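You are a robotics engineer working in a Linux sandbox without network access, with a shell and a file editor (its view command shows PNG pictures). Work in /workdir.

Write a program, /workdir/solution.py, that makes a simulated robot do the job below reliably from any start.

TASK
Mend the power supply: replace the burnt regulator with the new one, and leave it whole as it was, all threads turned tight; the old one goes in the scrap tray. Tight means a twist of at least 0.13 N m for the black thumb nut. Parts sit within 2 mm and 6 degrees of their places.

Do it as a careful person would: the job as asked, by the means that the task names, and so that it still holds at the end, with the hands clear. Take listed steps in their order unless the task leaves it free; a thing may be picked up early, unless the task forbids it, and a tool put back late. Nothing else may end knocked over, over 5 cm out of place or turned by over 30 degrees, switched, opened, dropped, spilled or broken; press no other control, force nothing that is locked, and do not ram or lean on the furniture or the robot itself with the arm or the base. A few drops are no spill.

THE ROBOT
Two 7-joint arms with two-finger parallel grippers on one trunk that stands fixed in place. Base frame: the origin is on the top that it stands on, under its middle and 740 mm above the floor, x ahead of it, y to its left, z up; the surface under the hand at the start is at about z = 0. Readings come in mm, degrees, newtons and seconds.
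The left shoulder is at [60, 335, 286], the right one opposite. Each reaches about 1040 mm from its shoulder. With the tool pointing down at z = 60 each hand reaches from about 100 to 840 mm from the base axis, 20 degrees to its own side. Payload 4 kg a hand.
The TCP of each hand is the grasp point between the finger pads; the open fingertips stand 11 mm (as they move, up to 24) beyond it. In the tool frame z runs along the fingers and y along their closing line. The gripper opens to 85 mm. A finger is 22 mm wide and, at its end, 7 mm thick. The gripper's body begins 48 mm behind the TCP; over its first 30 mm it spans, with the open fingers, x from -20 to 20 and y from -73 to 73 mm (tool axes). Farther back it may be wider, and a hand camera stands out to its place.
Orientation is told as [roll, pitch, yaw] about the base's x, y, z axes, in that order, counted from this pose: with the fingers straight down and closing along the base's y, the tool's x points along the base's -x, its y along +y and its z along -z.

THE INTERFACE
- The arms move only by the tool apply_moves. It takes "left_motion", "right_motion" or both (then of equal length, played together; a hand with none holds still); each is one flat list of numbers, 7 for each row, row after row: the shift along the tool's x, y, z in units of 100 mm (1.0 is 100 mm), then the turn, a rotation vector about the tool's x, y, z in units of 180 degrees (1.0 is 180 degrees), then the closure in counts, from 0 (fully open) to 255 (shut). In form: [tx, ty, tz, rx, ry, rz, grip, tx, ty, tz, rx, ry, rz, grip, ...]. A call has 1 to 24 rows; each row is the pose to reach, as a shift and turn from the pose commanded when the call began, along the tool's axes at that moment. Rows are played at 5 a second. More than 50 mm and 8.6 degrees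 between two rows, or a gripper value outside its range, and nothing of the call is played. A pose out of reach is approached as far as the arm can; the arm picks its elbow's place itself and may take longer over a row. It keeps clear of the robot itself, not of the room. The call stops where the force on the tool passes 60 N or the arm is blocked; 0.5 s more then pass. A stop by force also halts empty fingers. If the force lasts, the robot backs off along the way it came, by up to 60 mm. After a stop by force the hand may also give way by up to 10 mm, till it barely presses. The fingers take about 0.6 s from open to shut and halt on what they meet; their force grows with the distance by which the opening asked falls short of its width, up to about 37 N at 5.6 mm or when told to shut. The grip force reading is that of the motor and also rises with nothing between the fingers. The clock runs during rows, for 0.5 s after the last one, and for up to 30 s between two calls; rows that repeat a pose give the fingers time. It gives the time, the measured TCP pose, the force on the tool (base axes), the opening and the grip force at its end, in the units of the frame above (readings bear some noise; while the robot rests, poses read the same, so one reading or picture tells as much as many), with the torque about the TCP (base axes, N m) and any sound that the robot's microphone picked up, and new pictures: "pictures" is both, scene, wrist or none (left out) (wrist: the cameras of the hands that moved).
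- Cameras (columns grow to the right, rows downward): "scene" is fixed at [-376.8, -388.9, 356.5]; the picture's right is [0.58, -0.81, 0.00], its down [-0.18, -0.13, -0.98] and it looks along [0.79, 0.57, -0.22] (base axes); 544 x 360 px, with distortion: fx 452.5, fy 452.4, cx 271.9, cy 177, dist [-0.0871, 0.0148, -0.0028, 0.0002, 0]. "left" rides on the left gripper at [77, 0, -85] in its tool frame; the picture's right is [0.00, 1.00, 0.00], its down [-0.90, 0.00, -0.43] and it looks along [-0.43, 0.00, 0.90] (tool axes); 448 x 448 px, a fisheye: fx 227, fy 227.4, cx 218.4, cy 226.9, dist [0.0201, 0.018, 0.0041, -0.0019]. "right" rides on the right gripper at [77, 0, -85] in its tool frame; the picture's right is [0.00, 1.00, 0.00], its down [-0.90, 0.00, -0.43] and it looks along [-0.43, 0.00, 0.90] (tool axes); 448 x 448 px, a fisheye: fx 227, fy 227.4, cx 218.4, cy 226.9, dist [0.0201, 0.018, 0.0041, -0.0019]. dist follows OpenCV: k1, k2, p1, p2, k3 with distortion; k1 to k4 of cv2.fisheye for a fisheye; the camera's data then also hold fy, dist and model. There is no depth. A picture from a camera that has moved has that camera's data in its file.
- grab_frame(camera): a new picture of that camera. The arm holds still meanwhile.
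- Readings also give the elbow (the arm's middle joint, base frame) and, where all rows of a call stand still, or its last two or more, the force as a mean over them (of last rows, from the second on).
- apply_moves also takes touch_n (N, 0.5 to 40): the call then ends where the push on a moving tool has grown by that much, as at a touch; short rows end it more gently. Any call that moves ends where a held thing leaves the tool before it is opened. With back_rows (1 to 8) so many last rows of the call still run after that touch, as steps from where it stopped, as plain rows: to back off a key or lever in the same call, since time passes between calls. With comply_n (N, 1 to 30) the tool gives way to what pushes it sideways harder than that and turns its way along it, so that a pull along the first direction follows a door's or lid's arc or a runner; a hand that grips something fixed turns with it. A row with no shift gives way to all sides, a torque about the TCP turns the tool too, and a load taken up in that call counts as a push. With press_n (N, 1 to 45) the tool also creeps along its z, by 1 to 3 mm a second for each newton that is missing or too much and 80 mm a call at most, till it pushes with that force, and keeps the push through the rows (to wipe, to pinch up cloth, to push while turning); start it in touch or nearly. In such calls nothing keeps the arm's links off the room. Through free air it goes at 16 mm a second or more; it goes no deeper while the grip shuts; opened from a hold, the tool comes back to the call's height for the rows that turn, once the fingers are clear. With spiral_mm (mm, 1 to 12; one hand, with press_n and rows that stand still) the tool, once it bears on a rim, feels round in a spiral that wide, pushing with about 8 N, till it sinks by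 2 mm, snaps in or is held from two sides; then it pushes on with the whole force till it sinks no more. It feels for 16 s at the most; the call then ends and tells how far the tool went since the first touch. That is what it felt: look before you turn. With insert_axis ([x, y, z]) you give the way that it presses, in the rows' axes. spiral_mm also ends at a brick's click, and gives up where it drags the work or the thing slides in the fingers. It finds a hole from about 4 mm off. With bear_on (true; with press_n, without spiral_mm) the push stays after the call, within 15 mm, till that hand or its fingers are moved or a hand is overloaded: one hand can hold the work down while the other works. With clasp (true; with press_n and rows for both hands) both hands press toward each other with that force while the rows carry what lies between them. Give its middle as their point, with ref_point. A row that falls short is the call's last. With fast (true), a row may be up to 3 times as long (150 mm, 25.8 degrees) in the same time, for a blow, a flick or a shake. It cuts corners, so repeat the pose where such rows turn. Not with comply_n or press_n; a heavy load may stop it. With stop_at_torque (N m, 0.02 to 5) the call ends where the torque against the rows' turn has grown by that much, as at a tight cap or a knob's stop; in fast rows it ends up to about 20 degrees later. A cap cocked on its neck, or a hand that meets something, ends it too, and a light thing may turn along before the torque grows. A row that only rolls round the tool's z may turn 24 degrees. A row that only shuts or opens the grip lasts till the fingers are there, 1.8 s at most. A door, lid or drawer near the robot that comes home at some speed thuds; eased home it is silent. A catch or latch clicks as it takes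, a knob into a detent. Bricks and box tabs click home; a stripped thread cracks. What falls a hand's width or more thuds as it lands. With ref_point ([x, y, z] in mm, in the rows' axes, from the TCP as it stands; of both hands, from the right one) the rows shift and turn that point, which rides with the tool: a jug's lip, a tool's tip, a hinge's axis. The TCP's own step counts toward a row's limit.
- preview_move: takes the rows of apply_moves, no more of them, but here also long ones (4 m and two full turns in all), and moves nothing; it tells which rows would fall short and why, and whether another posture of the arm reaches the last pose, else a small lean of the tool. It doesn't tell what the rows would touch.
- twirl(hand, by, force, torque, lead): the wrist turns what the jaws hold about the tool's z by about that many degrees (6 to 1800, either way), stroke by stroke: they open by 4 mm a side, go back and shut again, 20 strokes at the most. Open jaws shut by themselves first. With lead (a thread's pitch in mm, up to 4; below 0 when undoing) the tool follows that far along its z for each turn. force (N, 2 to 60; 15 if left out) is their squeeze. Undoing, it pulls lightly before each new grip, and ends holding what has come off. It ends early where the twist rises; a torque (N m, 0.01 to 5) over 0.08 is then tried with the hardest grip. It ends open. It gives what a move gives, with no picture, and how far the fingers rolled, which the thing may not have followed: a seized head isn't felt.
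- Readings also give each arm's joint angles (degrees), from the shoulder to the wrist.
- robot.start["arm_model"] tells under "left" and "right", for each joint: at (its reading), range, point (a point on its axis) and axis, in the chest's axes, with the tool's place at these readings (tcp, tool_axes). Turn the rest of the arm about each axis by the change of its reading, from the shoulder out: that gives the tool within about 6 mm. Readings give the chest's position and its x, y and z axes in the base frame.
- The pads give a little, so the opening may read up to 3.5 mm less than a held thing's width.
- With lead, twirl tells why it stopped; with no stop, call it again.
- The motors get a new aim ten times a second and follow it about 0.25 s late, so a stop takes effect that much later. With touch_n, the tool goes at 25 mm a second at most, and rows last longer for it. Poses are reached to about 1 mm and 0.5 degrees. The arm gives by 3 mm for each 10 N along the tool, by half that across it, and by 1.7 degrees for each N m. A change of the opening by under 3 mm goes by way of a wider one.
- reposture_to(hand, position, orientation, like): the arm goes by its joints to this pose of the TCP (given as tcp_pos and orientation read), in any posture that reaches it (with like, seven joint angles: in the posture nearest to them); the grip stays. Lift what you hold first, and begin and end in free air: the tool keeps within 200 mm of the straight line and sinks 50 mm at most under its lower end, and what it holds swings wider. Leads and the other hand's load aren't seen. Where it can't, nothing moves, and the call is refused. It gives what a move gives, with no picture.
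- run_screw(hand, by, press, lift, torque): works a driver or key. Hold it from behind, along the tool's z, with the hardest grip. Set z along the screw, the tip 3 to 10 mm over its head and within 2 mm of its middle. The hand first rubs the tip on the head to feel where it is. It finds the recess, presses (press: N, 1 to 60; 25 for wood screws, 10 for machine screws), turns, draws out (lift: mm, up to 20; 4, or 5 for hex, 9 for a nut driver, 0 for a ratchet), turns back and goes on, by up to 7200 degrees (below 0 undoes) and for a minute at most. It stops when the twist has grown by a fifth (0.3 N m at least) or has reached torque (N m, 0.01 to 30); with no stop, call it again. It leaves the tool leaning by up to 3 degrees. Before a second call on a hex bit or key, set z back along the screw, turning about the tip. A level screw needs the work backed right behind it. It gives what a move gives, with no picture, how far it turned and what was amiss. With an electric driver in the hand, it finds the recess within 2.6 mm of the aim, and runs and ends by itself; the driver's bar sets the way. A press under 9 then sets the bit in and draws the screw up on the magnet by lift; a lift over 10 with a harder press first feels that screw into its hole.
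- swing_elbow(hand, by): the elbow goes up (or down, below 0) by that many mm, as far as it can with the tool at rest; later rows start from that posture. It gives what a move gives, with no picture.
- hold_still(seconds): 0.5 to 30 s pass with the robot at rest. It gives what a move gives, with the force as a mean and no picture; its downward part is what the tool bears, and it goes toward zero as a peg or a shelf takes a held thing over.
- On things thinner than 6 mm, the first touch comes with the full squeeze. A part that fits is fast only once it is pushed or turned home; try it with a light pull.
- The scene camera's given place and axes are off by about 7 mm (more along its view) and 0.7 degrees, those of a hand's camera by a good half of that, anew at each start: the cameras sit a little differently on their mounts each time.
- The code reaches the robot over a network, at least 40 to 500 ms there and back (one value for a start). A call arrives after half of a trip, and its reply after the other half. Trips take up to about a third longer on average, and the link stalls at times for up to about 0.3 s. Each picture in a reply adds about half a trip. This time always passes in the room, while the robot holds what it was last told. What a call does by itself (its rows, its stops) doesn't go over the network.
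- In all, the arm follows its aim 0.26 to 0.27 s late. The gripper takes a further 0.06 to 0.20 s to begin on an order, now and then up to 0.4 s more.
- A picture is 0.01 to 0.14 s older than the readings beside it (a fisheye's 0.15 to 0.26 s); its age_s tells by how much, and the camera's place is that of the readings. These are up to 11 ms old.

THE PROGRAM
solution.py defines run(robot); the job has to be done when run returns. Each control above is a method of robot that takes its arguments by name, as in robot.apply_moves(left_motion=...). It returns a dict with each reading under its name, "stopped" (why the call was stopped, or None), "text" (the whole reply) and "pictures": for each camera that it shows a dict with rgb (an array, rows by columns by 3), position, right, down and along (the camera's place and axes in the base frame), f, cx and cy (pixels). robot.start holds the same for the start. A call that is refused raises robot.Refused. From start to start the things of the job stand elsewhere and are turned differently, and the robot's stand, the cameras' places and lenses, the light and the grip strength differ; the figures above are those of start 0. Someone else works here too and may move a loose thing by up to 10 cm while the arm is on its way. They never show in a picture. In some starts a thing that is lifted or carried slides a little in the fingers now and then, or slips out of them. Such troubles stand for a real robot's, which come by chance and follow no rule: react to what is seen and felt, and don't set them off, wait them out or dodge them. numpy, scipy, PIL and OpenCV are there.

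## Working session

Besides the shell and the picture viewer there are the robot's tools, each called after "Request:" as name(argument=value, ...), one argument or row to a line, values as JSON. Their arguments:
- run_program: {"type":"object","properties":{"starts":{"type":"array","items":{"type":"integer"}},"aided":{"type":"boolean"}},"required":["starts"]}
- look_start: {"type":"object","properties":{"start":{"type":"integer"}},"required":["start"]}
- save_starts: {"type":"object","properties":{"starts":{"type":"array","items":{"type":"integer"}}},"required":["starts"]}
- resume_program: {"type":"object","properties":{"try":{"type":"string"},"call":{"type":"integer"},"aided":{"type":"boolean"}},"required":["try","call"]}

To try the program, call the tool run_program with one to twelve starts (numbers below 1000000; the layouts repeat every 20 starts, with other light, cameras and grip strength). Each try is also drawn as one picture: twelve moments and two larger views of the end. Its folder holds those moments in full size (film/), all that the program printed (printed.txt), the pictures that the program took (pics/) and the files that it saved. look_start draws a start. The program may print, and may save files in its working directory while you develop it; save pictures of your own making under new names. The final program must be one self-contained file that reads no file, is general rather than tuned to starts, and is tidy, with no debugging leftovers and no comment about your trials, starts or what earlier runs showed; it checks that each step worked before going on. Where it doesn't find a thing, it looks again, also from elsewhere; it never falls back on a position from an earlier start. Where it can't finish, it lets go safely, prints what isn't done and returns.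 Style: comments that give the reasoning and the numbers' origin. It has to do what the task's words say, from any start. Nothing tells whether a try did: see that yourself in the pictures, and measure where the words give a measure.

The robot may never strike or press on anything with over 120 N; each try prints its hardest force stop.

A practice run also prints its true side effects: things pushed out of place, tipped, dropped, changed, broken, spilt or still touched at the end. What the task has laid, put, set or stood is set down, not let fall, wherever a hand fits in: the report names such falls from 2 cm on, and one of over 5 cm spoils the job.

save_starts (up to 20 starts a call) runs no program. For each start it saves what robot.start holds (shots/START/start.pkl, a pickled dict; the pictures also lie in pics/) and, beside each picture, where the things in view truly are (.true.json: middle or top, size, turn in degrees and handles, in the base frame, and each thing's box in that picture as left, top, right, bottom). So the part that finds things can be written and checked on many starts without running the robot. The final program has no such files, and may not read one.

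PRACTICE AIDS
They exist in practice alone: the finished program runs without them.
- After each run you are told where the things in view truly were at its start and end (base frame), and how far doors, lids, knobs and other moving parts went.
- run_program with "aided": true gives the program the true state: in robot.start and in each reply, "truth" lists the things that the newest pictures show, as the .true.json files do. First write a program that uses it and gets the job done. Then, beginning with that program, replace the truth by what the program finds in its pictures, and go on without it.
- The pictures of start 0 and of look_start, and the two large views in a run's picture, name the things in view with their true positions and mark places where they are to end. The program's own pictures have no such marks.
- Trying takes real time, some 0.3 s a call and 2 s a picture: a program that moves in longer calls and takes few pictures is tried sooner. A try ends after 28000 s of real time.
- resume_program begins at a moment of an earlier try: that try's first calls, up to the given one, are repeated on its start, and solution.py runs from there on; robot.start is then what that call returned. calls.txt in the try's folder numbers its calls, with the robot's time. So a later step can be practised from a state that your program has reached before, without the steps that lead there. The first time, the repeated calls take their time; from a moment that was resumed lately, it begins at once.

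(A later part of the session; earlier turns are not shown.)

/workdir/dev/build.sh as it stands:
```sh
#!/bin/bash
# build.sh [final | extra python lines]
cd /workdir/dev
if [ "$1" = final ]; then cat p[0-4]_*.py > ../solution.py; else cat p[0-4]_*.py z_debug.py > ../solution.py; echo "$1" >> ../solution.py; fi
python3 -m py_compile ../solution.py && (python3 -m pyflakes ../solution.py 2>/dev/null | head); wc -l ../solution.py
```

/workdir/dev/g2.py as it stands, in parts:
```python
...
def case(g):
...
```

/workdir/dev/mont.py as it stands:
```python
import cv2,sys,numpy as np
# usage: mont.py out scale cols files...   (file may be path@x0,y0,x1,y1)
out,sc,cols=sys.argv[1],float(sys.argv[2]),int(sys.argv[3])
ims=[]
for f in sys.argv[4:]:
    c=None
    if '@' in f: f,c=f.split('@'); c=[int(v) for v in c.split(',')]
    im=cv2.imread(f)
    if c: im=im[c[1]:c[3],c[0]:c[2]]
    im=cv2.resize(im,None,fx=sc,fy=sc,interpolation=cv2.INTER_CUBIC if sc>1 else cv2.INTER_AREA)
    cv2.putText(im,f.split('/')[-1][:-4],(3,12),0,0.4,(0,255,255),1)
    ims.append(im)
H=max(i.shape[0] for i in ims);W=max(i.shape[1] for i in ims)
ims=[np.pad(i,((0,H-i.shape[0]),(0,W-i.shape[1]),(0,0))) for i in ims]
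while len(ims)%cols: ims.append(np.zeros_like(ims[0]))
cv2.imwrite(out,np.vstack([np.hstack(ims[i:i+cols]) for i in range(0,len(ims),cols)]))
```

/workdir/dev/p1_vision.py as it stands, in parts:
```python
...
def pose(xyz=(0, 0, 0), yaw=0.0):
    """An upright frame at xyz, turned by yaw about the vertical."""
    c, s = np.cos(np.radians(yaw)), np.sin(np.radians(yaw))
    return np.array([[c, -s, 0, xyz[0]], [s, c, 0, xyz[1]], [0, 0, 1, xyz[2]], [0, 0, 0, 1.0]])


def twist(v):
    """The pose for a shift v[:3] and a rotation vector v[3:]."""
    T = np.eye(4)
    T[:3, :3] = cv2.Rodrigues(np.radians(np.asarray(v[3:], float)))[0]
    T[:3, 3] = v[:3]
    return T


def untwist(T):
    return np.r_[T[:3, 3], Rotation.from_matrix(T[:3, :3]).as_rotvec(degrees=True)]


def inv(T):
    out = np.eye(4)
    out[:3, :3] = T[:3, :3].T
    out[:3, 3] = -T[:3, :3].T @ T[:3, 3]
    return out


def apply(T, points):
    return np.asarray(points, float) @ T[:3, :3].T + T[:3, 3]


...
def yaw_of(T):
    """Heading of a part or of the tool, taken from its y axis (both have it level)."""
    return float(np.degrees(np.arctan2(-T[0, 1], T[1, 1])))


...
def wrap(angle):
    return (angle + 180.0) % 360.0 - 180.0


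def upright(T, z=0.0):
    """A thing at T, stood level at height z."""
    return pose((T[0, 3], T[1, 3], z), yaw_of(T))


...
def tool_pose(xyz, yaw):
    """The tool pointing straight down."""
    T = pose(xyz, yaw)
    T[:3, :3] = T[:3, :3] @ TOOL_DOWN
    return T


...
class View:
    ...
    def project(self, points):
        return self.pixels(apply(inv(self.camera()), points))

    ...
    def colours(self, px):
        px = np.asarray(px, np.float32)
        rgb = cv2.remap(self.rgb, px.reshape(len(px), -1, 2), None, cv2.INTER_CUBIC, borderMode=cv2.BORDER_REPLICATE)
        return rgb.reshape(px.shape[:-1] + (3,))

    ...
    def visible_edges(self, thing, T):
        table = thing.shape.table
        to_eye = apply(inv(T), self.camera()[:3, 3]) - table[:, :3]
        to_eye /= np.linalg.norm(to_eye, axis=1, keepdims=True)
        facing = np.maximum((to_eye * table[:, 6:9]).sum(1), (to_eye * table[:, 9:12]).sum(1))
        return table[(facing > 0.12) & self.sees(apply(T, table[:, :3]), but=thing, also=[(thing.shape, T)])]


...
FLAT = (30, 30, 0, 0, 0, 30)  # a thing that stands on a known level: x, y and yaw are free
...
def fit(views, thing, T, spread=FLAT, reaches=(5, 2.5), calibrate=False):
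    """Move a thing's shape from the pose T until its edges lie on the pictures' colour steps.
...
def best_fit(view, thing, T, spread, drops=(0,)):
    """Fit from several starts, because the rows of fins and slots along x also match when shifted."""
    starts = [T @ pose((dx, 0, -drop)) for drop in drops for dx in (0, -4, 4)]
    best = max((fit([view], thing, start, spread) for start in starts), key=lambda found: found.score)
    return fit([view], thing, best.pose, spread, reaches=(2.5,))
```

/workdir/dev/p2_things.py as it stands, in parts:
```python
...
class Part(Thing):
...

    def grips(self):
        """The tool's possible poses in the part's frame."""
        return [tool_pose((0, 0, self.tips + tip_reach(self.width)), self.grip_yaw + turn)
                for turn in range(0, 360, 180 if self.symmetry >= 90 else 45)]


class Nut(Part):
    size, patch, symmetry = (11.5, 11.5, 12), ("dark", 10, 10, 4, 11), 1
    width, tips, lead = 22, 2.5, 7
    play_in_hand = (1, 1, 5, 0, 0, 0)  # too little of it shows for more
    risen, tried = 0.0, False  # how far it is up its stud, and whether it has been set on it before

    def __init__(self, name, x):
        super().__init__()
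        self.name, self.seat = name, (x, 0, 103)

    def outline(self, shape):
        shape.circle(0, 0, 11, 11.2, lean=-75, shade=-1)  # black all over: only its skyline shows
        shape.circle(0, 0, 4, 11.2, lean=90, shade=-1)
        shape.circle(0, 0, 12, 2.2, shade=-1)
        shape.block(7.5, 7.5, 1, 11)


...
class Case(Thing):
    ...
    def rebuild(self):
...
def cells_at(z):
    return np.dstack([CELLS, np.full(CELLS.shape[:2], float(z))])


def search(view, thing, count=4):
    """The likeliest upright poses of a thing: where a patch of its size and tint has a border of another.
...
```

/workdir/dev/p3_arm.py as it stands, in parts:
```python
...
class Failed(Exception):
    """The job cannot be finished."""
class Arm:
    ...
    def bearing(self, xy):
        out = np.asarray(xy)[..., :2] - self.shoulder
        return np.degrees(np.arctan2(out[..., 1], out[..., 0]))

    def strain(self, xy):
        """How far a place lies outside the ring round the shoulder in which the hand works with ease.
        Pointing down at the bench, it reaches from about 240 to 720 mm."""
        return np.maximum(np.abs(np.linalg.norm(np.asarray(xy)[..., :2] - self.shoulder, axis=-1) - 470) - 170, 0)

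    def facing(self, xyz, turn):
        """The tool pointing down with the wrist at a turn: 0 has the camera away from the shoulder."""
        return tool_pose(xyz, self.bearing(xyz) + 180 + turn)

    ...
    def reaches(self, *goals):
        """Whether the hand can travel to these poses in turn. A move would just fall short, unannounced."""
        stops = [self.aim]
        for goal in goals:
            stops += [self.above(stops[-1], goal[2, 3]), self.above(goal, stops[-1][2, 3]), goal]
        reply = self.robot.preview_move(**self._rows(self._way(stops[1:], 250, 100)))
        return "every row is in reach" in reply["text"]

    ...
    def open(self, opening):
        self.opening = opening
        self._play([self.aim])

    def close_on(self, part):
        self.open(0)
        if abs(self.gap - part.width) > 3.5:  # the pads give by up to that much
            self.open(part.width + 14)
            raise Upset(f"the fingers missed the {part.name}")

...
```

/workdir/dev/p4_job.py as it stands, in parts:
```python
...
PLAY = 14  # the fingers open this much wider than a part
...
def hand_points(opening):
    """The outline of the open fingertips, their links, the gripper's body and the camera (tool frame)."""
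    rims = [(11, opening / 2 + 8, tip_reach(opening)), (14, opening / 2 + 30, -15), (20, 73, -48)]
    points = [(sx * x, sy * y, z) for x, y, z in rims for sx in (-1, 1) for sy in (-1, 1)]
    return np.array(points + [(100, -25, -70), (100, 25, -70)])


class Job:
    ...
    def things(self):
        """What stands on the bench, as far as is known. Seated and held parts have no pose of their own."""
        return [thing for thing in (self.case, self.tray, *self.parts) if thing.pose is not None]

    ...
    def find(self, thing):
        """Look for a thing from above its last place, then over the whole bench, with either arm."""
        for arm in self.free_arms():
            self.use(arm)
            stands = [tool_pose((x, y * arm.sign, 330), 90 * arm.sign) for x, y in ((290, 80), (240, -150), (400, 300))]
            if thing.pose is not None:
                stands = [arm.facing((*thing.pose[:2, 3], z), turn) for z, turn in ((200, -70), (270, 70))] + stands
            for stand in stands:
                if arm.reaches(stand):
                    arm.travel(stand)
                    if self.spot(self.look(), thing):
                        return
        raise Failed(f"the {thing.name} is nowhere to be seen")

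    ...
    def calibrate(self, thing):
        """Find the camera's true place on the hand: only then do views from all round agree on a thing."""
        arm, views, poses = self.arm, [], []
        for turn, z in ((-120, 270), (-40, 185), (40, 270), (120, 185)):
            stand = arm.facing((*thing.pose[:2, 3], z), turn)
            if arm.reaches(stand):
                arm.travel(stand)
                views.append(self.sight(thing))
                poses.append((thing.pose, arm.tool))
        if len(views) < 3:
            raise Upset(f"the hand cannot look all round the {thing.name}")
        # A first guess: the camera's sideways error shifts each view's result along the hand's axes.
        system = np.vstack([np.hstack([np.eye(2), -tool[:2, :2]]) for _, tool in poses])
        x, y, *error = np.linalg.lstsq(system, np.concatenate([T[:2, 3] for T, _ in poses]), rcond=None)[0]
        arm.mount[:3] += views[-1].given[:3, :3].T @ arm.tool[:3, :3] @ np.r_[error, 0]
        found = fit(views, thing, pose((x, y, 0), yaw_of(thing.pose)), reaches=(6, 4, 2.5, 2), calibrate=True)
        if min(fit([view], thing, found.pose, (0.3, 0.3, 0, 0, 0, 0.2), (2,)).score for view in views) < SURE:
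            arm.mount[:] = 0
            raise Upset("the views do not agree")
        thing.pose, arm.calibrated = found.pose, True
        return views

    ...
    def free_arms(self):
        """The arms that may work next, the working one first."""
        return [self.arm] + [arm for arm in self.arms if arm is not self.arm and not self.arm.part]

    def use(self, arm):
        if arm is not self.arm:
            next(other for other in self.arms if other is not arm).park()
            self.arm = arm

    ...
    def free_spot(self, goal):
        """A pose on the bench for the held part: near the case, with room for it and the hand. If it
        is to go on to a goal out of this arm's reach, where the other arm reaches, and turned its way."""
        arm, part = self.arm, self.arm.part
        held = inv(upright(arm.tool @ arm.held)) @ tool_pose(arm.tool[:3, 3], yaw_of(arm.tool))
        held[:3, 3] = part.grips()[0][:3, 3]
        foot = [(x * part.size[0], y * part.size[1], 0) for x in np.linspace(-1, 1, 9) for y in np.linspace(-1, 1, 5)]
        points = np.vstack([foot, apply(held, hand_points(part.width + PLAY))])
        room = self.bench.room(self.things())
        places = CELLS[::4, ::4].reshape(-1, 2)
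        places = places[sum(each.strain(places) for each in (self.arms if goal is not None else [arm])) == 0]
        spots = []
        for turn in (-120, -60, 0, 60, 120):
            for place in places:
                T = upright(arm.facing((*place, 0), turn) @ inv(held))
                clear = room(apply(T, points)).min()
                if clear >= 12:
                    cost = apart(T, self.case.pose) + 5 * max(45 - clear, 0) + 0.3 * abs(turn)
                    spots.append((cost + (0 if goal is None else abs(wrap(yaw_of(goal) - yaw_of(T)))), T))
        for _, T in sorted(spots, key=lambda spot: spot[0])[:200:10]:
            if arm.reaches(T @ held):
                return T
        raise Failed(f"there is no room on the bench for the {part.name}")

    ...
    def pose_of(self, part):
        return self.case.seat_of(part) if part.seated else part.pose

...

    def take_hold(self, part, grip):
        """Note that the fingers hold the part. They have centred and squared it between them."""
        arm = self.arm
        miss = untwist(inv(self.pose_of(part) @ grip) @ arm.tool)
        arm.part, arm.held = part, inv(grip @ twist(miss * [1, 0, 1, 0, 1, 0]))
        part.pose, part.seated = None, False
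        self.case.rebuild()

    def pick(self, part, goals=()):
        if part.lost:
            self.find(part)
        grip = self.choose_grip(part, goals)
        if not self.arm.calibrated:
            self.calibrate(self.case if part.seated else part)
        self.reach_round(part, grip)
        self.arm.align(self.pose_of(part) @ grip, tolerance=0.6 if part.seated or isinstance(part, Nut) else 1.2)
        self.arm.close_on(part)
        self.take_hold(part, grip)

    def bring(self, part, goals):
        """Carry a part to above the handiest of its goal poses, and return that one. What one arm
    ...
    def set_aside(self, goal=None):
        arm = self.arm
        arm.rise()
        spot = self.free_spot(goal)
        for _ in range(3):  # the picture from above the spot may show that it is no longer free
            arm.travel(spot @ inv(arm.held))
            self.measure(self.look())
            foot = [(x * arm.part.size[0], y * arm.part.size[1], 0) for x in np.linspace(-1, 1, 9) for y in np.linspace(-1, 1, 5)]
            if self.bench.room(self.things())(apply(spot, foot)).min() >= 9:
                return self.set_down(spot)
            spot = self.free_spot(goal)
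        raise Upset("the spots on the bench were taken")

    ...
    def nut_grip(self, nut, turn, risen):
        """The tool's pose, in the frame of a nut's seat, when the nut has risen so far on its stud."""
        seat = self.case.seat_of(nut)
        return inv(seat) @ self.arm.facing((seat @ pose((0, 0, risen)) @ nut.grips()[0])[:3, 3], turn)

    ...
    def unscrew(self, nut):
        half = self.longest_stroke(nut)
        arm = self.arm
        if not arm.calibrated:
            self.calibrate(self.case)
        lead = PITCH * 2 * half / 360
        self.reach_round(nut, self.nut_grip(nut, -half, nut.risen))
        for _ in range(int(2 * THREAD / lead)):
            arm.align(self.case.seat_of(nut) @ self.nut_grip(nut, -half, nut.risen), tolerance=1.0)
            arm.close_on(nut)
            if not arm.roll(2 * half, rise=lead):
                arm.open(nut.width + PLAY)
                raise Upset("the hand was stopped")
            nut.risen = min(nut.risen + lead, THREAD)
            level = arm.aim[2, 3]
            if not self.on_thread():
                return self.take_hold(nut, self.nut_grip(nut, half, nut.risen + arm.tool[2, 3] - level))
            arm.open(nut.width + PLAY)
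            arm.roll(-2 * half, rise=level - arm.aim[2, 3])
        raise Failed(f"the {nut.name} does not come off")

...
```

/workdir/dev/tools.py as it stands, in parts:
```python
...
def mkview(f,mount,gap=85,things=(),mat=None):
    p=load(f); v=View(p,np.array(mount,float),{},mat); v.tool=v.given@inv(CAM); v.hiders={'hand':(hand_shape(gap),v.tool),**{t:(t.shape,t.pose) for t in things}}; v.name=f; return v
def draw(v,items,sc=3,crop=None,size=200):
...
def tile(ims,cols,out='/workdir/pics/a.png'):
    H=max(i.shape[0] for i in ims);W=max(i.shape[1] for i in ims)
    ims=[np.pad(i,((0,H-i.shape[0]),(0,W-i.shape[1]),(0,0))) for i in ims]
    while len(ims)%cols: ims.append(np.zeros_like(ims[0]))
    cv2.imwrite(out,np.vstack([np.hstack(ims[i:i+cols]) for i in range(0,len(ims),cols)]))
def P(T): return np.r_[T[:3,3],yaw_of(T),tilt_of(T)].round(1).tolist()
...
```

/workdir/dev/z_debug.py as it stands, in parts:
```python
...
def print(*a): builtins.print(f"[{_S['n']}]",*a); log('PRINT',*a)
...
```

```bash
cd /workdir; cat runs/014_start0/log.txt | cut -c1-260 | tail -70; ls runs/014_start0/pics | head -40; cat dev/tools.py
```

```text
[0 0] STEP 0 look over the bench real 0
[0 0]  spot power supply True 292.0 141.9 0.0 80.3 0.0 
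[0 0]  spot new regulator True 161.5 49.8 0.0 171.3 0.0 
[0 0]  spot scrap tray True 308.4 -90.9 0.0 136.2 0.0 
[2 9]  parked left
[3 9]   preview right hand would fall short: row 4, 5 (row 4: joint 6, 7 at its end (1 is at the shoulder); short by 4.0 mm and 19.0 degrees; another posture of the arm reaches the last 
[8 16]  track power supply False 0.44 292.0 141.9 0.0 80.3 0.0 TRUE [290.9 148. ] z0.0 y-100.0 t0
[8 16]  spot power supply True 290.4 152.7 0.0 80.2 0.0 TRUE [290.9 148. ] z0.0 y-100.0 t0
[13 23]  track power supply True 0.80 286.4 146.7 0.0 80.4 0.0 TRUE [290.9 148. ] z0.0 y-100.0 t0
[18 29]  track power supply True 0.80 290.0 142.1 0.0 80.2 0.0 TRUE [290.9 148. ] z0.0 y-100.0 t0
[18 29]  calibrated right [ 4.42  2.23  2.4   0.28  0.12 -0.01] 291.3 147.2 0.0 80.3 0.0 [0.84, 0.79, 0.79]
[18 29] STEP 1 take off the first nut real 42
[19 29]  stroke 130
[24 40]  track power supply True 0.86 290.9 146.9 0.0 -99.7 0.0 TRUE [290.9 148. ] z0.0 y-100.0 t0
[27 42]  track power supply True 0.82 290.8 146.8 0.0 -99.6 0.0 TRUE [290.9 148. ] z0.0 y-100.0 t0
[31 50]   pull -0.4 [281.2, 96.4, 131.2] [-1.8, -3.1, 1.3]
[32 52]   pull 3.7 [281.2, 96.4, 131.2] [-1.4, -1.4, -5.3]
[39 66]   pull 2.2 [280.9, 96.0, 130.7] [-2.7, 1.9, -3.7]
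[40 67]   pull 6.2 [280.9, 96.1, 130.7] [-3.4, 1.6, -7.2]
[47 82]   pull 3.8 [281.9, 96.0, 131.3] [-2.6, 0.9, -4.6]
[54 96]   pull 7.6 [282.2, 95.9, 131.9] [-1.1, 5.8, -8.2]
[59 108]   pull 1.7 [281.7, 95.8, 133.7] [-2.0, 2.2, -1.9]
[60 110]   pull 6.0 [281.7, 95.8, 133.7] [-1.6, 3.5, -6.1]
[66 123]   pull 4.0 [282.2, 95.8, 133.5] [-3.0, 5.3, -4.0]
[73 137]   pull 5.2 [282.1, 95.4, 133.9] [-0.7, 1.4, -6.8]
[78 149]   pull 7.2 [282.2, 95.6, 133.6] [-1.9, 3.6, -7.0]
[83 161]   pull 0.2 [282.3, 95.2, 136.6] [0.2, 0.9, 0.2]
[84 162]   pull -0.0 [283.0, 94.3, 138.6] [-0.2, 0.6, -0.2]
[85 164]   pull -0.3 [282.3, 94.9, 140.8] [-0.8, 0.1, 0.3]
[85 164]  hold first nut right 282.3 94.9 140.8 12.4 179.8 turn 130 held [ 0.1  0.  37.8] gap 22.1 F [-0.8, 0.1, 0.3]
[87 165]  free_spot 120.0 152.0 0.0 -149.3 0.0
[90 170]  measure first nut 0.14 held [ 0.1  0.  37.8] 121.9 151.9 135.7 -149.0 0.2 TRUE [122. 152.] z146.0 y32.0 t1
[92 179] PRINT Trying again: nothing bears the first nut.
[92 179] STEP 1 take off the first nut real 276
[94 182]  free_spot 120.0 152.0 0.0 -149.3 0.0
[97 186]  measure first nut 0.14 held [ 0.1  0.  37.8] 119.6 152.0 134.4 -149.4 0.3 TRUE [120. 152.] z145.0 y32.0 t1
[99 195] PRINT Trying again: nothing bears the first nut.
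[99 195] STEP 1 take off the first nut real 297
[101 198]  free_spot 120.0 152.0 0.0 -149.3 0.0
[104 202]  measure first nut 0.08 held [ 0.1  0.  37.8] 119.7 152.6 134.7 -149.4 0.2 TRUE [120. 152.] z145.0 y32.0 t0
[106 211] PRINT Trying again: nothing bears the first nut.
[106 211] STEP 1 take off the first nut real 320
[108 214]  free_spot 120.0 152.0 0.0 -149.3 0.0
[111 218]  measure first nut 0.09 held [ 0.1  0.  37.8] 120.1 152.0 134.3 -149.4 0.1 TRUE [120. 152.] z145.0 y32.0 t0
[113 227] PRINT Trying again: nothing bears the first nut.
[113 227] STEP 1 take off the first nut real 343
[115 231]  free_spot 120.0 152.0 0.0 -149.3 0.0
[118 234]  measure first nut 0.14 held [ 0.1  0.  37.8] 119.7 151.6 136.6 -149.5 0.1 TRUE [120. 151.] z147.0 y32.0 t0
[119 238]   move {'touch_n': 6} [121.7, 152.8, 118.6] [0.0, 0.0, -37.2] F [-0.4, 0.8, -0.4] T [0.0, -0.01, 0.03] gap 0.2 stopped in row 5 (right hand): the held thing left the tool; the commanded  heard: thud
[119 238] PRINT Trying again: the first nut slipped out.
[119 238] STEP 1 take off the first nut real 360
[124 244]  track first nut False 0.14 121.6 152.9 80.8 -149.5 0.1 TRUE [122. 152.] z0.0 y40.0 t0
[124 244]  spot first nut False 121.6 152.9 80.8 -149.5 0.1 TRUE [122. 152.] z0.0 y40.0 t0
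[129 252]  track first nut False 0.27 121.6 152.9 80.8 -149.5 0.1 TRUE [122. 152.] z0.0 y40.0 t0
[129 252] PRINT Done: the new regulator is in, the supply is closed, and the burnt one is in the scrap tray.
[131 256] END real 383
000_left.json
000_left.png
000_right.json
000_right.png
000_scene.json
000_scene.png
010_right.json
010_right.png
016_right.json
016_right.png
022_right.json
022_right.png
029_right.json
029_right.png
033_right.json
033_right.png
112_right.json
112_right.png
121_right.json
121_right.png
129_right.json
129_right.png
137_right.json
137_right.png
145_right.json
145_right.png
152_right.json
152_right.png
158_right.json
158_right.png
import sys,glob,json,os
exec(''.join(open(f).read() for f in sorted(glob.glob('/workdir/dev/p[0-4]_*.py'))))
from geo import load, ortho
CAM=np.eye(4); CAM[:3,:3]=np.array([[0,1,0],[-0.9027,0,-0.4302],[-0.4302,0,0.9027]]).T; CAM[:3,3]=[77,0,-85]
def mkview(f,mount,gap=85,things=(),mat=None):
    p=load(f); v=View(p,np.array(mount,float),{},mat); v.tool=v.given@inv(CAM); v.hiders={'hand':(hand_shape(gap),v.tool),**{t:(t.shape,t.pose) for t in things}}; v.name=f; return v
def draw(v,items,sc=3,crop=None,size=200):
    im=cv2.resize((255*(v.rgb[:,:,::-1]/255)**0.7).astype(np.uint8),None,fx=sc,fy=sc,interpolation=cv2.INTER_CUBIC)
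    for thing,T in items:
        e=Edges(v,thing,T,2.5); miss,w=e.match(np.zeros(len(e.px)),1.0)
        for p,m,ww in zip(e.px,miss,w):
            cv2.circle(im,tuple(int(round(c)) for c in (p+0.5)*sc-0.5),1,(0,255,0) if abs(m)<0.8 and ww>0.3 else (0,0,255),-1)
    if crop is None:
        c=np.clip(v.project(items[0][1][:3,3]),size/2,448-size/2).astype(int); crop=(c[0]-size//2,c[1]-size//2,c[0]+size//2,c[1]+size//2)
    return im[crop[1]*sc:crop[3]*sc,crop[0]*sc:crop[2]*sc]
def tile(ims,cols,out='/workdir/pics/a.png'):
    H=max(i.shape[0] for i in ims);W=max(i.shape[1] for i in ims)
    ims=[np.pad(i,((0,H-i.shape[0]),(0,W-i.shape[1]),(0,0))) for i in ims]
    while len(ims)%cols: ims.append(np.zeros_like(ims[0]))
    cv2.imwrite(out,np.vstack([np.hstack(ims[i:i+cols]) for i in range(0,len(ims),cols)]))
def P(T): return np.r_[T[:3,3],yaw_of(T),tilt_of(T)].round(1).tolist()
np.set_printoptions(suppress=True,linewidth=170)
```

View /workdir/start0/pics/000_right.png

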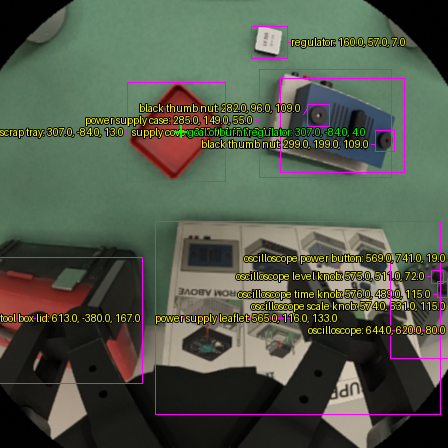

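```bash
cd /workdir; head -30 runs/014_start0/calls.txt | cut -c1-150; tail -14 runs/014_start0/calls.txt | cut -c1-150; python3 dev/mont.py pics/a.png 1.5 3 runs/014_start0/pics/145_right.png runs/014_start0/pics/152_right.png runs/014_start0/pics/158_right.png
```

```text
1 4.4 s apply_moves
2 8.8 s apply_moves
3 8.9 s preview_move
4 9.0 s preview_move
5 13.8 s apply_moves
6 15.2 s apply_moves
7 16.0 s apply_moves
8 16.1 s grab_frame
9 17.8 s preview_move
10 19.4 s apply_moves
11 22.4 s apply_moves
12 23.3 s apply_moves
13 23.4 s grab_frame
14 23.9 s preview_move
15 26.9 s apply_moves
16 28.3 s apply_moves
17 29.1 s apply_moves
18 29.2 s grab_frame
19 30.1 s preview_move
20 35.5 s apply_moves
21 38.0 s apply_moves
22 39.0 s apply_moves
23 39.8 s apply_moves
24 39.9 s grab_frame
25 41.2 s apply_moves
26 42.0 s apply_moves
27 42.1 s grab_frame
28 44.1 s apply_moves
29 45.1 s apply_moves
30 49.3 s apply_moves
118 233.9 s grab_frame
119 237.7 s apply_moves
120 237.7 s preview_move
121 239.4 s apply_moves
122 243.6 s apply_moves
123 244.4 s apply_moves
124 244.5 s grab_frame
125 245.6 s preview_move
126 247.0 s apply_moves
127 251.5 s apply_moves
128 252.4 s apply_moves
129 252.5 s grab_frame
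130 254.8 s apply_moves
131 255.8 s apply_moves
```

View /workdir/pics/a.png

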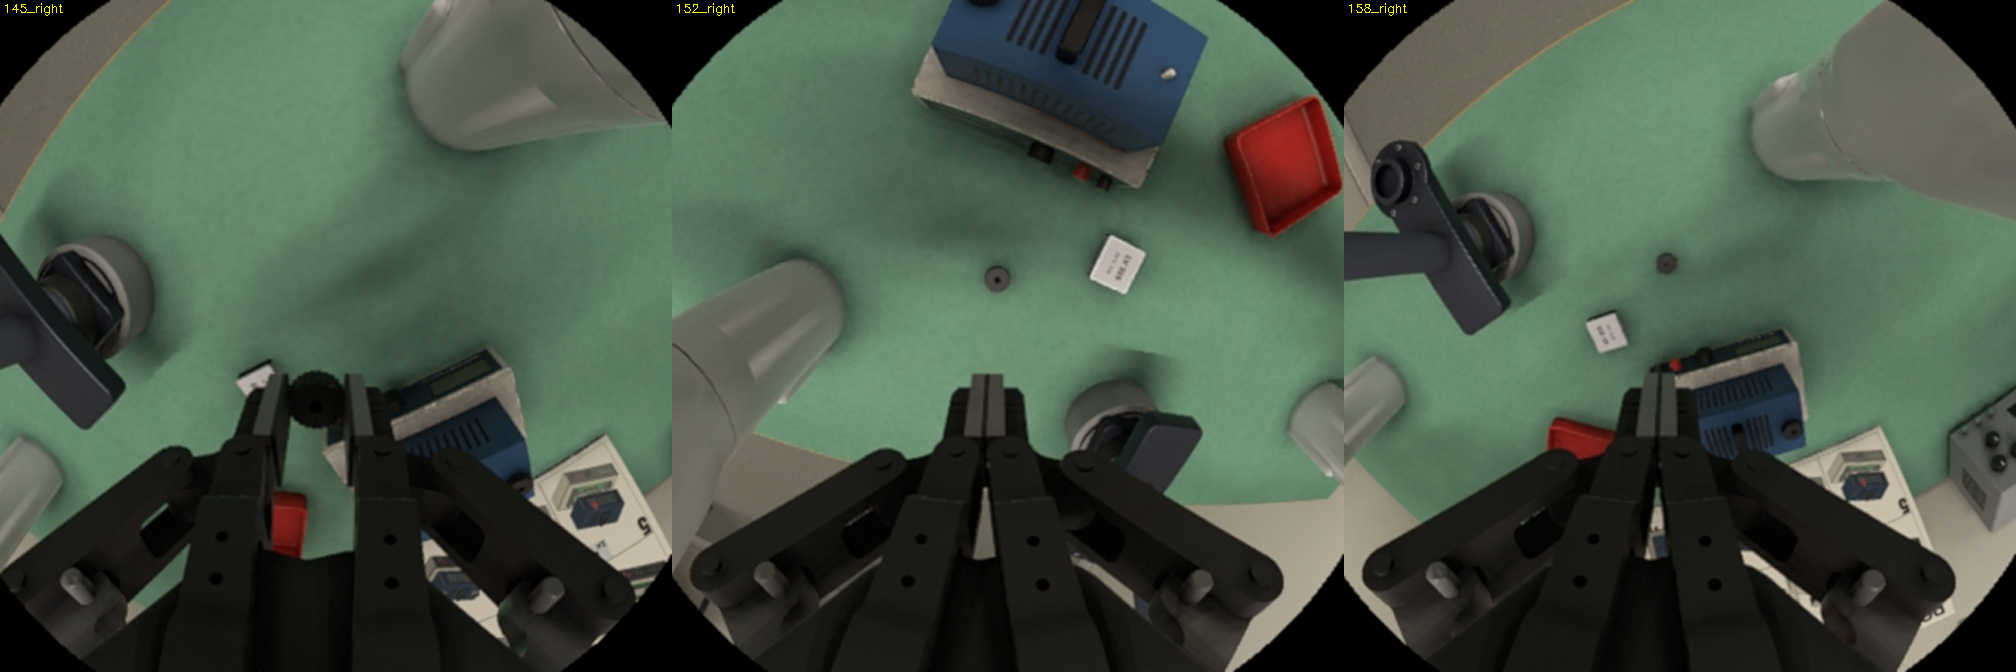

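```bash
cd /workdir/dev; cat > t2.py <<'E'
from tools import *
M=[4.42,2.23,2.4,0.28,0.12,-0.01]
v0=mkview('/workdir/runs/014_start0/pics/000_right.png',M)
ims=[]
for f in ('152','158'):
    v=mkview(f'/workdir/runs/014_start0/pics/{f}_right.png',M,gap=0,mat=v0.mat)
    n=Nut('n',52)
    print(v.mat, v.colours(v.project(np.array([[122+6,152,12.]]))))
    for g in search(v,n):
        st=fit([v],n,g,FLAT,reaches=(8,4)); f_=best_fit(v,n,st.pose,FLAT)
        print(P(g),P(st.pose),st.score,P(f_.pose),f_.score,len(v.visible_edges(n,f_.pose)))
    f_=best_fit(v,n,pose((122,152,0)),FLAT); print('true',P(f_.pose),f_.score)
    ims.append(draw(v,[(n,f_.pose)],sc=8,size=50))
v=mkview('/workdir/runs/014_start0/pics/145_right.png',M,gap=22,mat=v0.mat)
T=v.tool@inv(n.grips()[0]); f_=best_fit(v,n,T,n.play_in_hand,drops=(0,3,6)); print(P(T),P(f_.pose),f_.score,len(v.visible_edges(n,f_.pose)))
ims.append(draw(v,[(n,f_.pose)],sc=6,size=70))
tile(ims,3)
E
python3 t2.py
```

```text
[ 94. 126. 100.] [[73.15117  70.09009  66.801315]]
[225.0, 89.0, 0.0, 0.0, 0.0] [222.2, 92.9, 0.0, 0.0, 0.0] 0.45454545454545453 [222.1, 92.8, 0.0, 0.0, 0.0] 0.46511627906976744 43
[27.0, 26.0, 0.0, 0.0, 0.0] [30.4, 28.4, 0.0, -0.0, 0.0] 0.18604651162790697 [31.9, 26.9, 0.0, -0.0, 0.0] 0.20930232558139536 43
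[36.0, 5.0, 0.0, 0.0, 0.0] [37.1, 19.6, 0.0, -0.0, 0.0] 0.16279069767441862 [36.7, 20.2, 0.0, -0.0, 0.0] 0.18604651162790697 43
[-3.0, 2.0, 0.0, 0.0, 0.0] [-4.0, -0.3, 0.0, -0.0, 0.0] 0.2857142857142857 [-4.1, -0.4, 0.0, -0.0, 0.0] 0.2857142857142857 42
true [123.2, 151.4, 0.0, 0.1, 0.0] 1.0
[ 94. 126. 100.] [[54.250473 51.34192  48.354202]]
[123.0, 152.0, 0.0, 0.0, 0.0] [123.6, 151.4, 0.0, 0.1, 0.0] 1.0 [123.6, 151.4, 0.0, 0.2, 0.0] 1.0 44
[249.0, 170.0, 0.0, 0.0, 0.0] [250.5, 172.9, 0.0, 0.0, 0.0] 0.38095238095238093 [251.0, 173.1, 0.0, 0.0, 0.0] 0.42857142857142855 42
[240.0, 137.0, 0.0, 0.0, 0.0] [241.4, 138.9, 0.0, -0.0, 0.0] 0.5853658536585366 [241.3, 139.1, 0.0, -0.0, 0.0] 0.5609756097560976 41
[258.0, 230.0, 0.0, 0.0, 0.0] [262.0, 226.9, 0.0, 0.0, 0.0] 0.3488372093023256 [263.3, 227.1, 0.0, 0.0, 0.0] 0.4186046511627907 43
true [123.6, 151.5, 0.0, 0.1, 0.0] 1.0
[120.6, 151.2, 148.9, -37.2, 0.5] [123.2, 149.3, 142.1, -37.2, 0.5] 0.8484848484848485 33
```

View /workdir/pics/a.png

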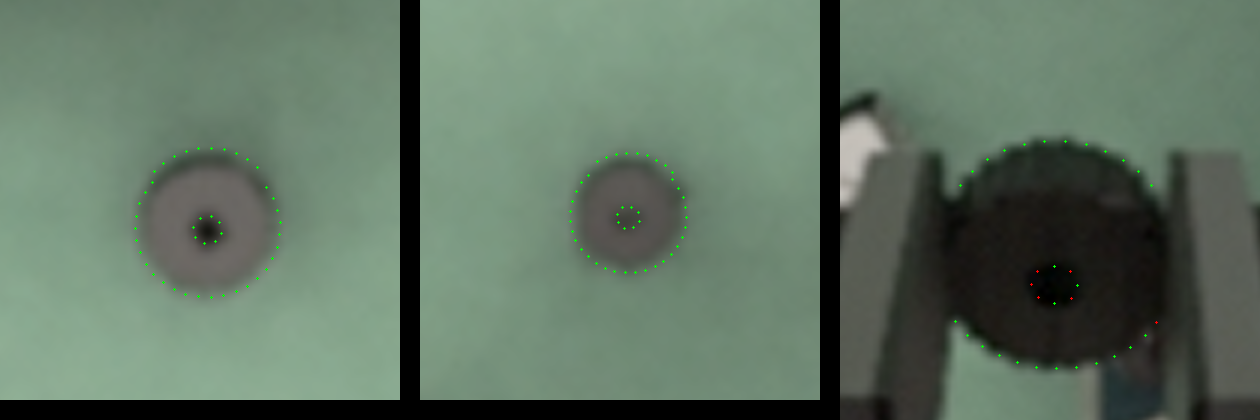

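```bash
cd /workdir/dev; ls ../runs/014_start0; python3 - <<'E'
import re
p=open('p2_things.py').read()
p=p.replace('("dark", 10, 10, 4, 11), 1','("solid", 10, 10, 4, 11), 1')
p=p.replace("play_in_hand = (1, 1, 5, 0, 0, 0)  # too little of it shows for more","play_in_hand = (0, 0, 5, 0, 0, 0)  # it is too small for its size to tell its distance")
p=p.replace('''    def grips(self):
        """The tool's possible poses in the part's frame."""''','''    def foot(self):
        return np.array([(x * self.size[0], y * self.size[1], 0) for x in np.linspace(-1, 1, 9) for y in np.linspace(-1, 1, 5)])

    def grips(self):
        """The tool's possible poses in the part's frame."""''')
open('p2_things.py','w').write(p)
p=open('p4_job.py').read()
p=p.replace("for thing in (self.case, self.tray, *self.parts) if thing.pose is not None]","for thing in (self.case, self.tray, *self.parts) if thing.pose is not None and not thing.lost]")
p=p.replace('''        for arm in self.free_arms():
            self.use(arm)
            stands = [tool_pose''','''        for arm in self.free_arms():
            self.use(arm)
            if not arm.part:
                arm.opening = 85
            stands = [tool_pose''')
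p=p.replace('''        for turn, z in ((-120, 270), (-40, 185), (40, 270), (120, 185)):
            stand = arm.facing((*thing.pose[:2, 3], z), turn)
            if arm.reaches(stand):
''','''        for turn, z in ((-120, 185), (-40, 270), (40, 270), (120, 185)):
            stands = [arm.facing((*thing.pose[:2, 3], height), share * turn) for share, height in ((1, z), (0.8, z), (0.6, 200))]
            stand = next(filter(arm.reaches, stands), None)
            if stand is not None:
''')
old=p[p.index("        held = inv(upright(arm.tool @ arm.held)) @ tool_pose"):p.index('        raise Failed(f"there is no room on the bench')]
new='''        hand = inv(upright(arm.tool @ arm.held)) @ tool_pose(arm.tool[:3, 3], yaw_of(arm.tool))
        hand[:3, 3] = part.grips()[0][:3, 3]
        points = np.vstack([part.foot(), apply(hand, hand_points(part.width + PLAY))])
        room = self.bench.room(self.things())
        places = cells_at(0)[::4, ::4].reshape(-1, 3)
        places = places[sum(each.strain(places) for each in ([arm] if goal is None else self.arms)) == 0]
        spots = []
        for yaw in range(0, 360, 30):
            clear = room(places[:, None] + apply(pose(yaw=yaw), points)).min(1)
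            turn = np.abs(wrap(yaw + yaw_of(hand) - arm.bearing(places) - 180))
            cost = np.linalg.norm(places - self.case.pose[:3, 3], axis=1) + 5 * np.maximum(45 - clear, 0) + 0.3 * turn
            cost += 0 if goal is None else abs(wrap(yaw_of(goal) - yaw))
            spots += [(cost[i], yaw, *places[i]) for i in np.flatnonzero((clear >= 12) & (turn < 125))]
        for _, yaw, *place in sorted(spots)[:400:20]:
            if arm.reaches(pose(place, yaw) @ hand):
                return pose(place, yaw)
'''
p=p.replace(old,new)
old=p[p.index("    def take_hold("):p.index("    def pick(")]
new='''    def take_hold(self, part, grip):
        self.arm.part, self.arm.held = part, inv(grip)
        part.pose, part.seated = None, False
        self.case.rebuild()

'''
p=p.replace(old,new)
p=p.replace('''        self.arm.close_on(part)
        self.take_hold(part, grip)
''','''        self.arm.close_on(part)
        miss = untwist(inv(self.pose_of(part) @ grip) @ self.arm.tool)
        self.take_hold(part, grip @ twist(miss * [1, 0, 1, 0, 1, 0]))  # the pads have centred and squared it
''')
p=p.replace("return self.take_hold(nut, self.nut_grip(nut, half, nut.risen + arm.tool[2, 3] - level))","return self.take_hold(nut, nut.grips()[0])")
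p=p.replace('''            foot = [(x * arm.part.size[0], y * arm.part.size[1], 0) for x in np.linspace(-1, 1, 9) for y in np.linspace(-1, 1, 5)]
            if self.bench.room(self.things())(apply(spot, foot)).min() >= 9:''','''            if self.bench.room(self.things())(apply(spot, arm.part.foot())).min() >= 9:''')
open('p4_job.py','w').write(p)
E
./build.sh ""
```

```text
calls.txt
film
film.png
log.txt
pics
printed.txt
solution.py
state_0_0.pkl
state_106_1.pkl
state_113_1.pkl
state_119_1.pkl
state_18_1.pkl
state_92_1.pkl
state_99_1.pkl
1391 ../solution.py
```

Request:
run_program(
  starts=[1,2,3],
  aided=true,
)

```text
start 1: the program ran to its end; ended at 1140 s after 633 calls; force stops 0; side effects: none; picture: runs/015_start1/film.png
truly, at the start (base frame, mm): power supply case middle [274.0, 233.0, 55.0], turned -92.0 degrees; regulator middle [354.0, 48.0, 7.0], turned -39.0 degrees; supply cover middle [280.0, 233.0, 84.0], turned -92.0 degrees; black thumb nut middle [282.0, 285.0, 109.0], turned -92.0 degrees; black thumb nut middle [278.0, 181.0, 109.0], turned -92.0 degrees; scrap tray top [434.0, -160.0, 4.0], turned -90.0 degrees; power supply leaflet middle [537.0, 183.0, 133.0], turned -88.0 degrees; oscilloscope scale knob middle [674.0, 531.0, 115.0], turned to 0.0 degrees (shut 0.0, open 270.0); oscilloscope time knob middle [676.0, 489.0, 115.0], turned to 0.0 degrees (shut 0.0, open 270.0); scrap tray middle [434.0, -160.0, 13.0], turned -90.0 degrees; oscilloscope level knob middle [675.0, 511.0, 72.0], turned to 0.0 degrees (shut 0.0, open 270.0); oscilloscope middle [744.0, 620.0, 80.0], turned -87.0 degrees
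truly, at the end (base frame, mm): power supply case middle [273.0, 232.0, 55.0], turned -92.0 degrees; supply cover middle [279.0, 232.0, 84.0], turned -92.0 degrees; black thumb nut middle [281.0, 284.0, 109.0], turned 50.0 degrees; black thumb nut middle [278.0, 180.0, 109.0], turned -170.0 degrees; burnt regulator middle [436.0, -158.0, 11.0], turned -46.0 degrees; power supply leaflet middle [537.0, 183.0, 133.0], turned -88.0 degrees; oscilloscope scale knob middle [674.0, 531.0, 115.0], turned to 0.0 degrees (shut 0.0, open 270.0); oscilloscope time knob middle [676.0, 489.0, 115.0], turned to 0.0 degrees (shut 0.0, open 270.0)
truly, parts that move: oscilloscope scale knob turns from 0 (shut) to 270 (open) degrees: 0 at the start, 0 to 0 on the way, 0 at the end; oscilloscope time knob turns from 0 (shut) to 270 (open) degrees: 0 at the start, 0 to 0 on the way, 0 at the end; oscilloscope level knob turns from 0 (shut) to 270 (open) degrees: 0 at the start, 0 to 0 on the way, 0 at the end; tool box lid turns from 0 (shut) to 105 (open) degrees: -0 at the start, -0 to -0 on the way, -0 at the end
[365] Trying again: the burnt regulator was not where it was last seen.
[631] Done: the new regulator is in, the supply is closed, and the burnt one is in the scrap tray.

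start 2: the program ran to its end; ended at 1256 s after 815 calls; force stops 0; side effects: none; picture: runs/015_start2/film.png
truly, at the start (base frame, mm): power supply case middle [327.0, 224.0, 55.0], turned -47.0 degrees; regulator middle [281.0, -35.0, 7.0], turned -12.0 degrees; supply cover middle [332.0, 228.0, 84.0], turned -47.0 degrees; black thumb nut middle [296.0, 266.0, 109.0], turned -47.0 degrees; black thumb nut middle [367.0, 190.0, 109.0], turned -47.0 degrees; scrap tray top [384.0, -60.0, 4.0], turned -90.0 degrees; oscilloscope time knob middle [626.0, 589.0, 115.0], turned to 0.0 degrees (shut 0.0, open 270.0); oscilloscope scale knob middle [624.0, 631.0, 115.0], turned to 0.0 degrees (shut 0.0, open 270.0); oscilloscope level knob middle [625.0, 611.0, 72.0], turned to 0.0 degrees (shut 0.0, open 270.0); scrap tray middle [384.0, -60.0, 13.0], turned -90.0 degrees; oscilloscope middle [694.0, 720.0, 80.0], turned -87.0 degrees; fifth socket switch middle [806.0, 535.0, 337.0], turned to -7.0 degrees (shut -7.0, open 7.0); power supply leaflet middle [647.0, 189.0, 133.0], turned -90.0 degrees; oscilloscope power button middle [619.0, 841.0, 19.0], slid to -0.0 (shut 0.0, open 2.0); tool box lid middle [663.0, -280.0, 167.0], turned to -0.0 degrees (shut 0.0, open 105.0)
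truly, at the end (base frame, mm): power supply case middle [329.0, 225.0, 55.0], turned -47.0 degrees; regulator middle [333.0, 229.0, 55.0], turned -46.0 degrees; supply cover middle [333.0, 229.0, 84.0], turned -47.0 degrees; black thumb nut middle [298.0, 267.0, 109.0], turned 14.0 degrees; black thumb nut middle [369.0, 191.0, 109.0], turned 109.0 degrees; burnt regulator middle [383.0, -58.0, 11.0], turned -135.0 degrees; scrap tray top [384.0, -60.0, 4.0], turned -90.0 degrees; oscilloscope time knob middle [626.0, 589.0, 115.0], turned to 0.0 degrees (shut 0.0, open 270.0); power supply leaflet middle [647.0, 189.0, 133.0], turned -90.0 degrees; oscilloscope scale knob middle [624.0, 631.0, 115.0], turned to 0.0 degrees (shut 0.0, open 270.0); oscilloscope level knob middle [625.0, 611.0, 72.0], turned to 0.0 degrees (shut 0.0, open 270.0); scrap tray middle [384.0, -60.0, 13.0], turned -90.0 degrees
truly, parts that move: oscilloscope time knob turns from 0 (shut) to 270 (open) degrees: 0 at the start, 0 to 0 on the way, 0 at the end; oscilloscope scale knob turns from 0 (shut) to 270 (open) degrees: 0 at the start, 0 to 0 on the way, 0 at the end; oscilloscope level knob turns from 0 (shut) to 270 (open) degrees: 0 at the start, 0 to 0 on the way, 0 at the end; fifth socket switch turns from -7 (shut) to 7 (open) degrees: -7 at the start, -7 to -7 on the way, -7 at the end; oscilloscope power button slides from 0 (shut) to 2 (open) mm: -0 at the start, -0 to -0 on the way, -0 at the end; tool box lid turns from 0 (shut) to 105 (open) degrees: -0 at the start, -0 to -0 on the way, -0 at the end
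[444] Trying again: the burnt regulator was not where it was last seen.
[502] Trying again: the heat sink does not go home.
[683] Trying again: the thread did not catch.
[813] Done: the new regulator is in, the supply is closed, and the burnt one is in the scrap tray.

start 3: the program ran to its end; ended at 580 s after 364 calls; force stops 0; side effects: none; picture: runs/015_start3/film.png
truly, at the start (base frame, mm): power supply case middle [235.0, 141.0, 55.0], turned -119.0 degrees; regulator middle [264.0, -29.0, 7.0], turned -117.0 degrees; supply cover middle [241.0, 138.0, 84.0], turned -119.0 degrees; black thumb nut middle [266.0, 184.0, 109.0], turned -119.0 degrees; black thumb nut middle [215.0, 93.0, 109.0], turned -119.0 degrees; scrap tray top [384.0, -160.0, 4.0], turned -90.0 degrees; power supply leaflet middle [625.0, 53.0, 133.0], turned -88.0 degrees; scrap tray middle [384.0, -160.0, 13.0], turned -90.0 degrees; oscilloscope time knob middle [626.0, 489.0, 115.0], turned to 0.0 degrees (shut 0.0, open 270.0); oscilloscope scale knob middle [624.0, 531.0, 115.0], turned to 0.0 degrees (shut 0.0, open 270.0)
truly, at the end (base frame, mm): power supply case middle [236.0, 141.0, 55.0], turned -119.0 degrees; regulator middle [197.0, -77.0, 7.0], turned -123.0 degrees; heat sink middle [410.0, 198.0, 14.0], turned -120.0 degrees; cooling fan middle [373.0, -5.0, 8.0], turned -119.0 degrees; supply cover middle [127.0, -25.0, 36.0], turned -118.0 degrees; black thumb nut middle [377.0, 89.0, 6.0], turned 163.0 degrees; black thumb nut middle [95.0, 165.0, 6.0], turned 11.0 degrees; burnt regulator middle [383.0, -161.0, 11.0], turned -137.0 degrees; scrap tray top [384.0, -160.0, 4.0], turned -90.0 degrees; scrap tray middle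 [384.0, -160.0, 13.0], turned -90.0 degrees
truly, parts that move: oscilloscope time knob turns from 0 (shut) to 270 (open) degrees: 0 at the start, 0 to 0 on the way, 0 at the end; oscilloscope scale knob turns from 0 (shut) to 270 (open) degrees: 0 at the start, 0 to 0 on the way, 0 at the end; oscilloscope level knob turns from 0 (shut) to 270 (open) degrees: 0 at the start, 0 to 0 on the way, 0 at the end; tool box lid turns from 0 (shut) to 105 (open) degrees: -0 at the start, -0 to -0 on the way, -0 at the end
[278] Trying again: the burnt regulator was not where it was last seen.
[285] Trying again: the new regulator has moved.
[290] Trying again: the new regulator was not where it was last seen.
[298] Trying again: something is in the way.
[307] Trying again: something is in the way.
[316] Trying again: something is in the way.
[325] Trying again: something is in the way.
[334] Trying again: something is in the way.
[343] Trying again: something is in the way.
[353] Trying again: something is in the way.
[362] Trying again: something is in the way.
[362] Stopped: the step went wrong ten times. Not done: fit the new regulator; fit the heat sink; fit the fan; fit the cover; screw the first nut tight; screw the second nut tight.
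```

```bash
ls /workdir/runs | tail -4
```

```text
014_start0
015_start1
015_start2
015_start3
```

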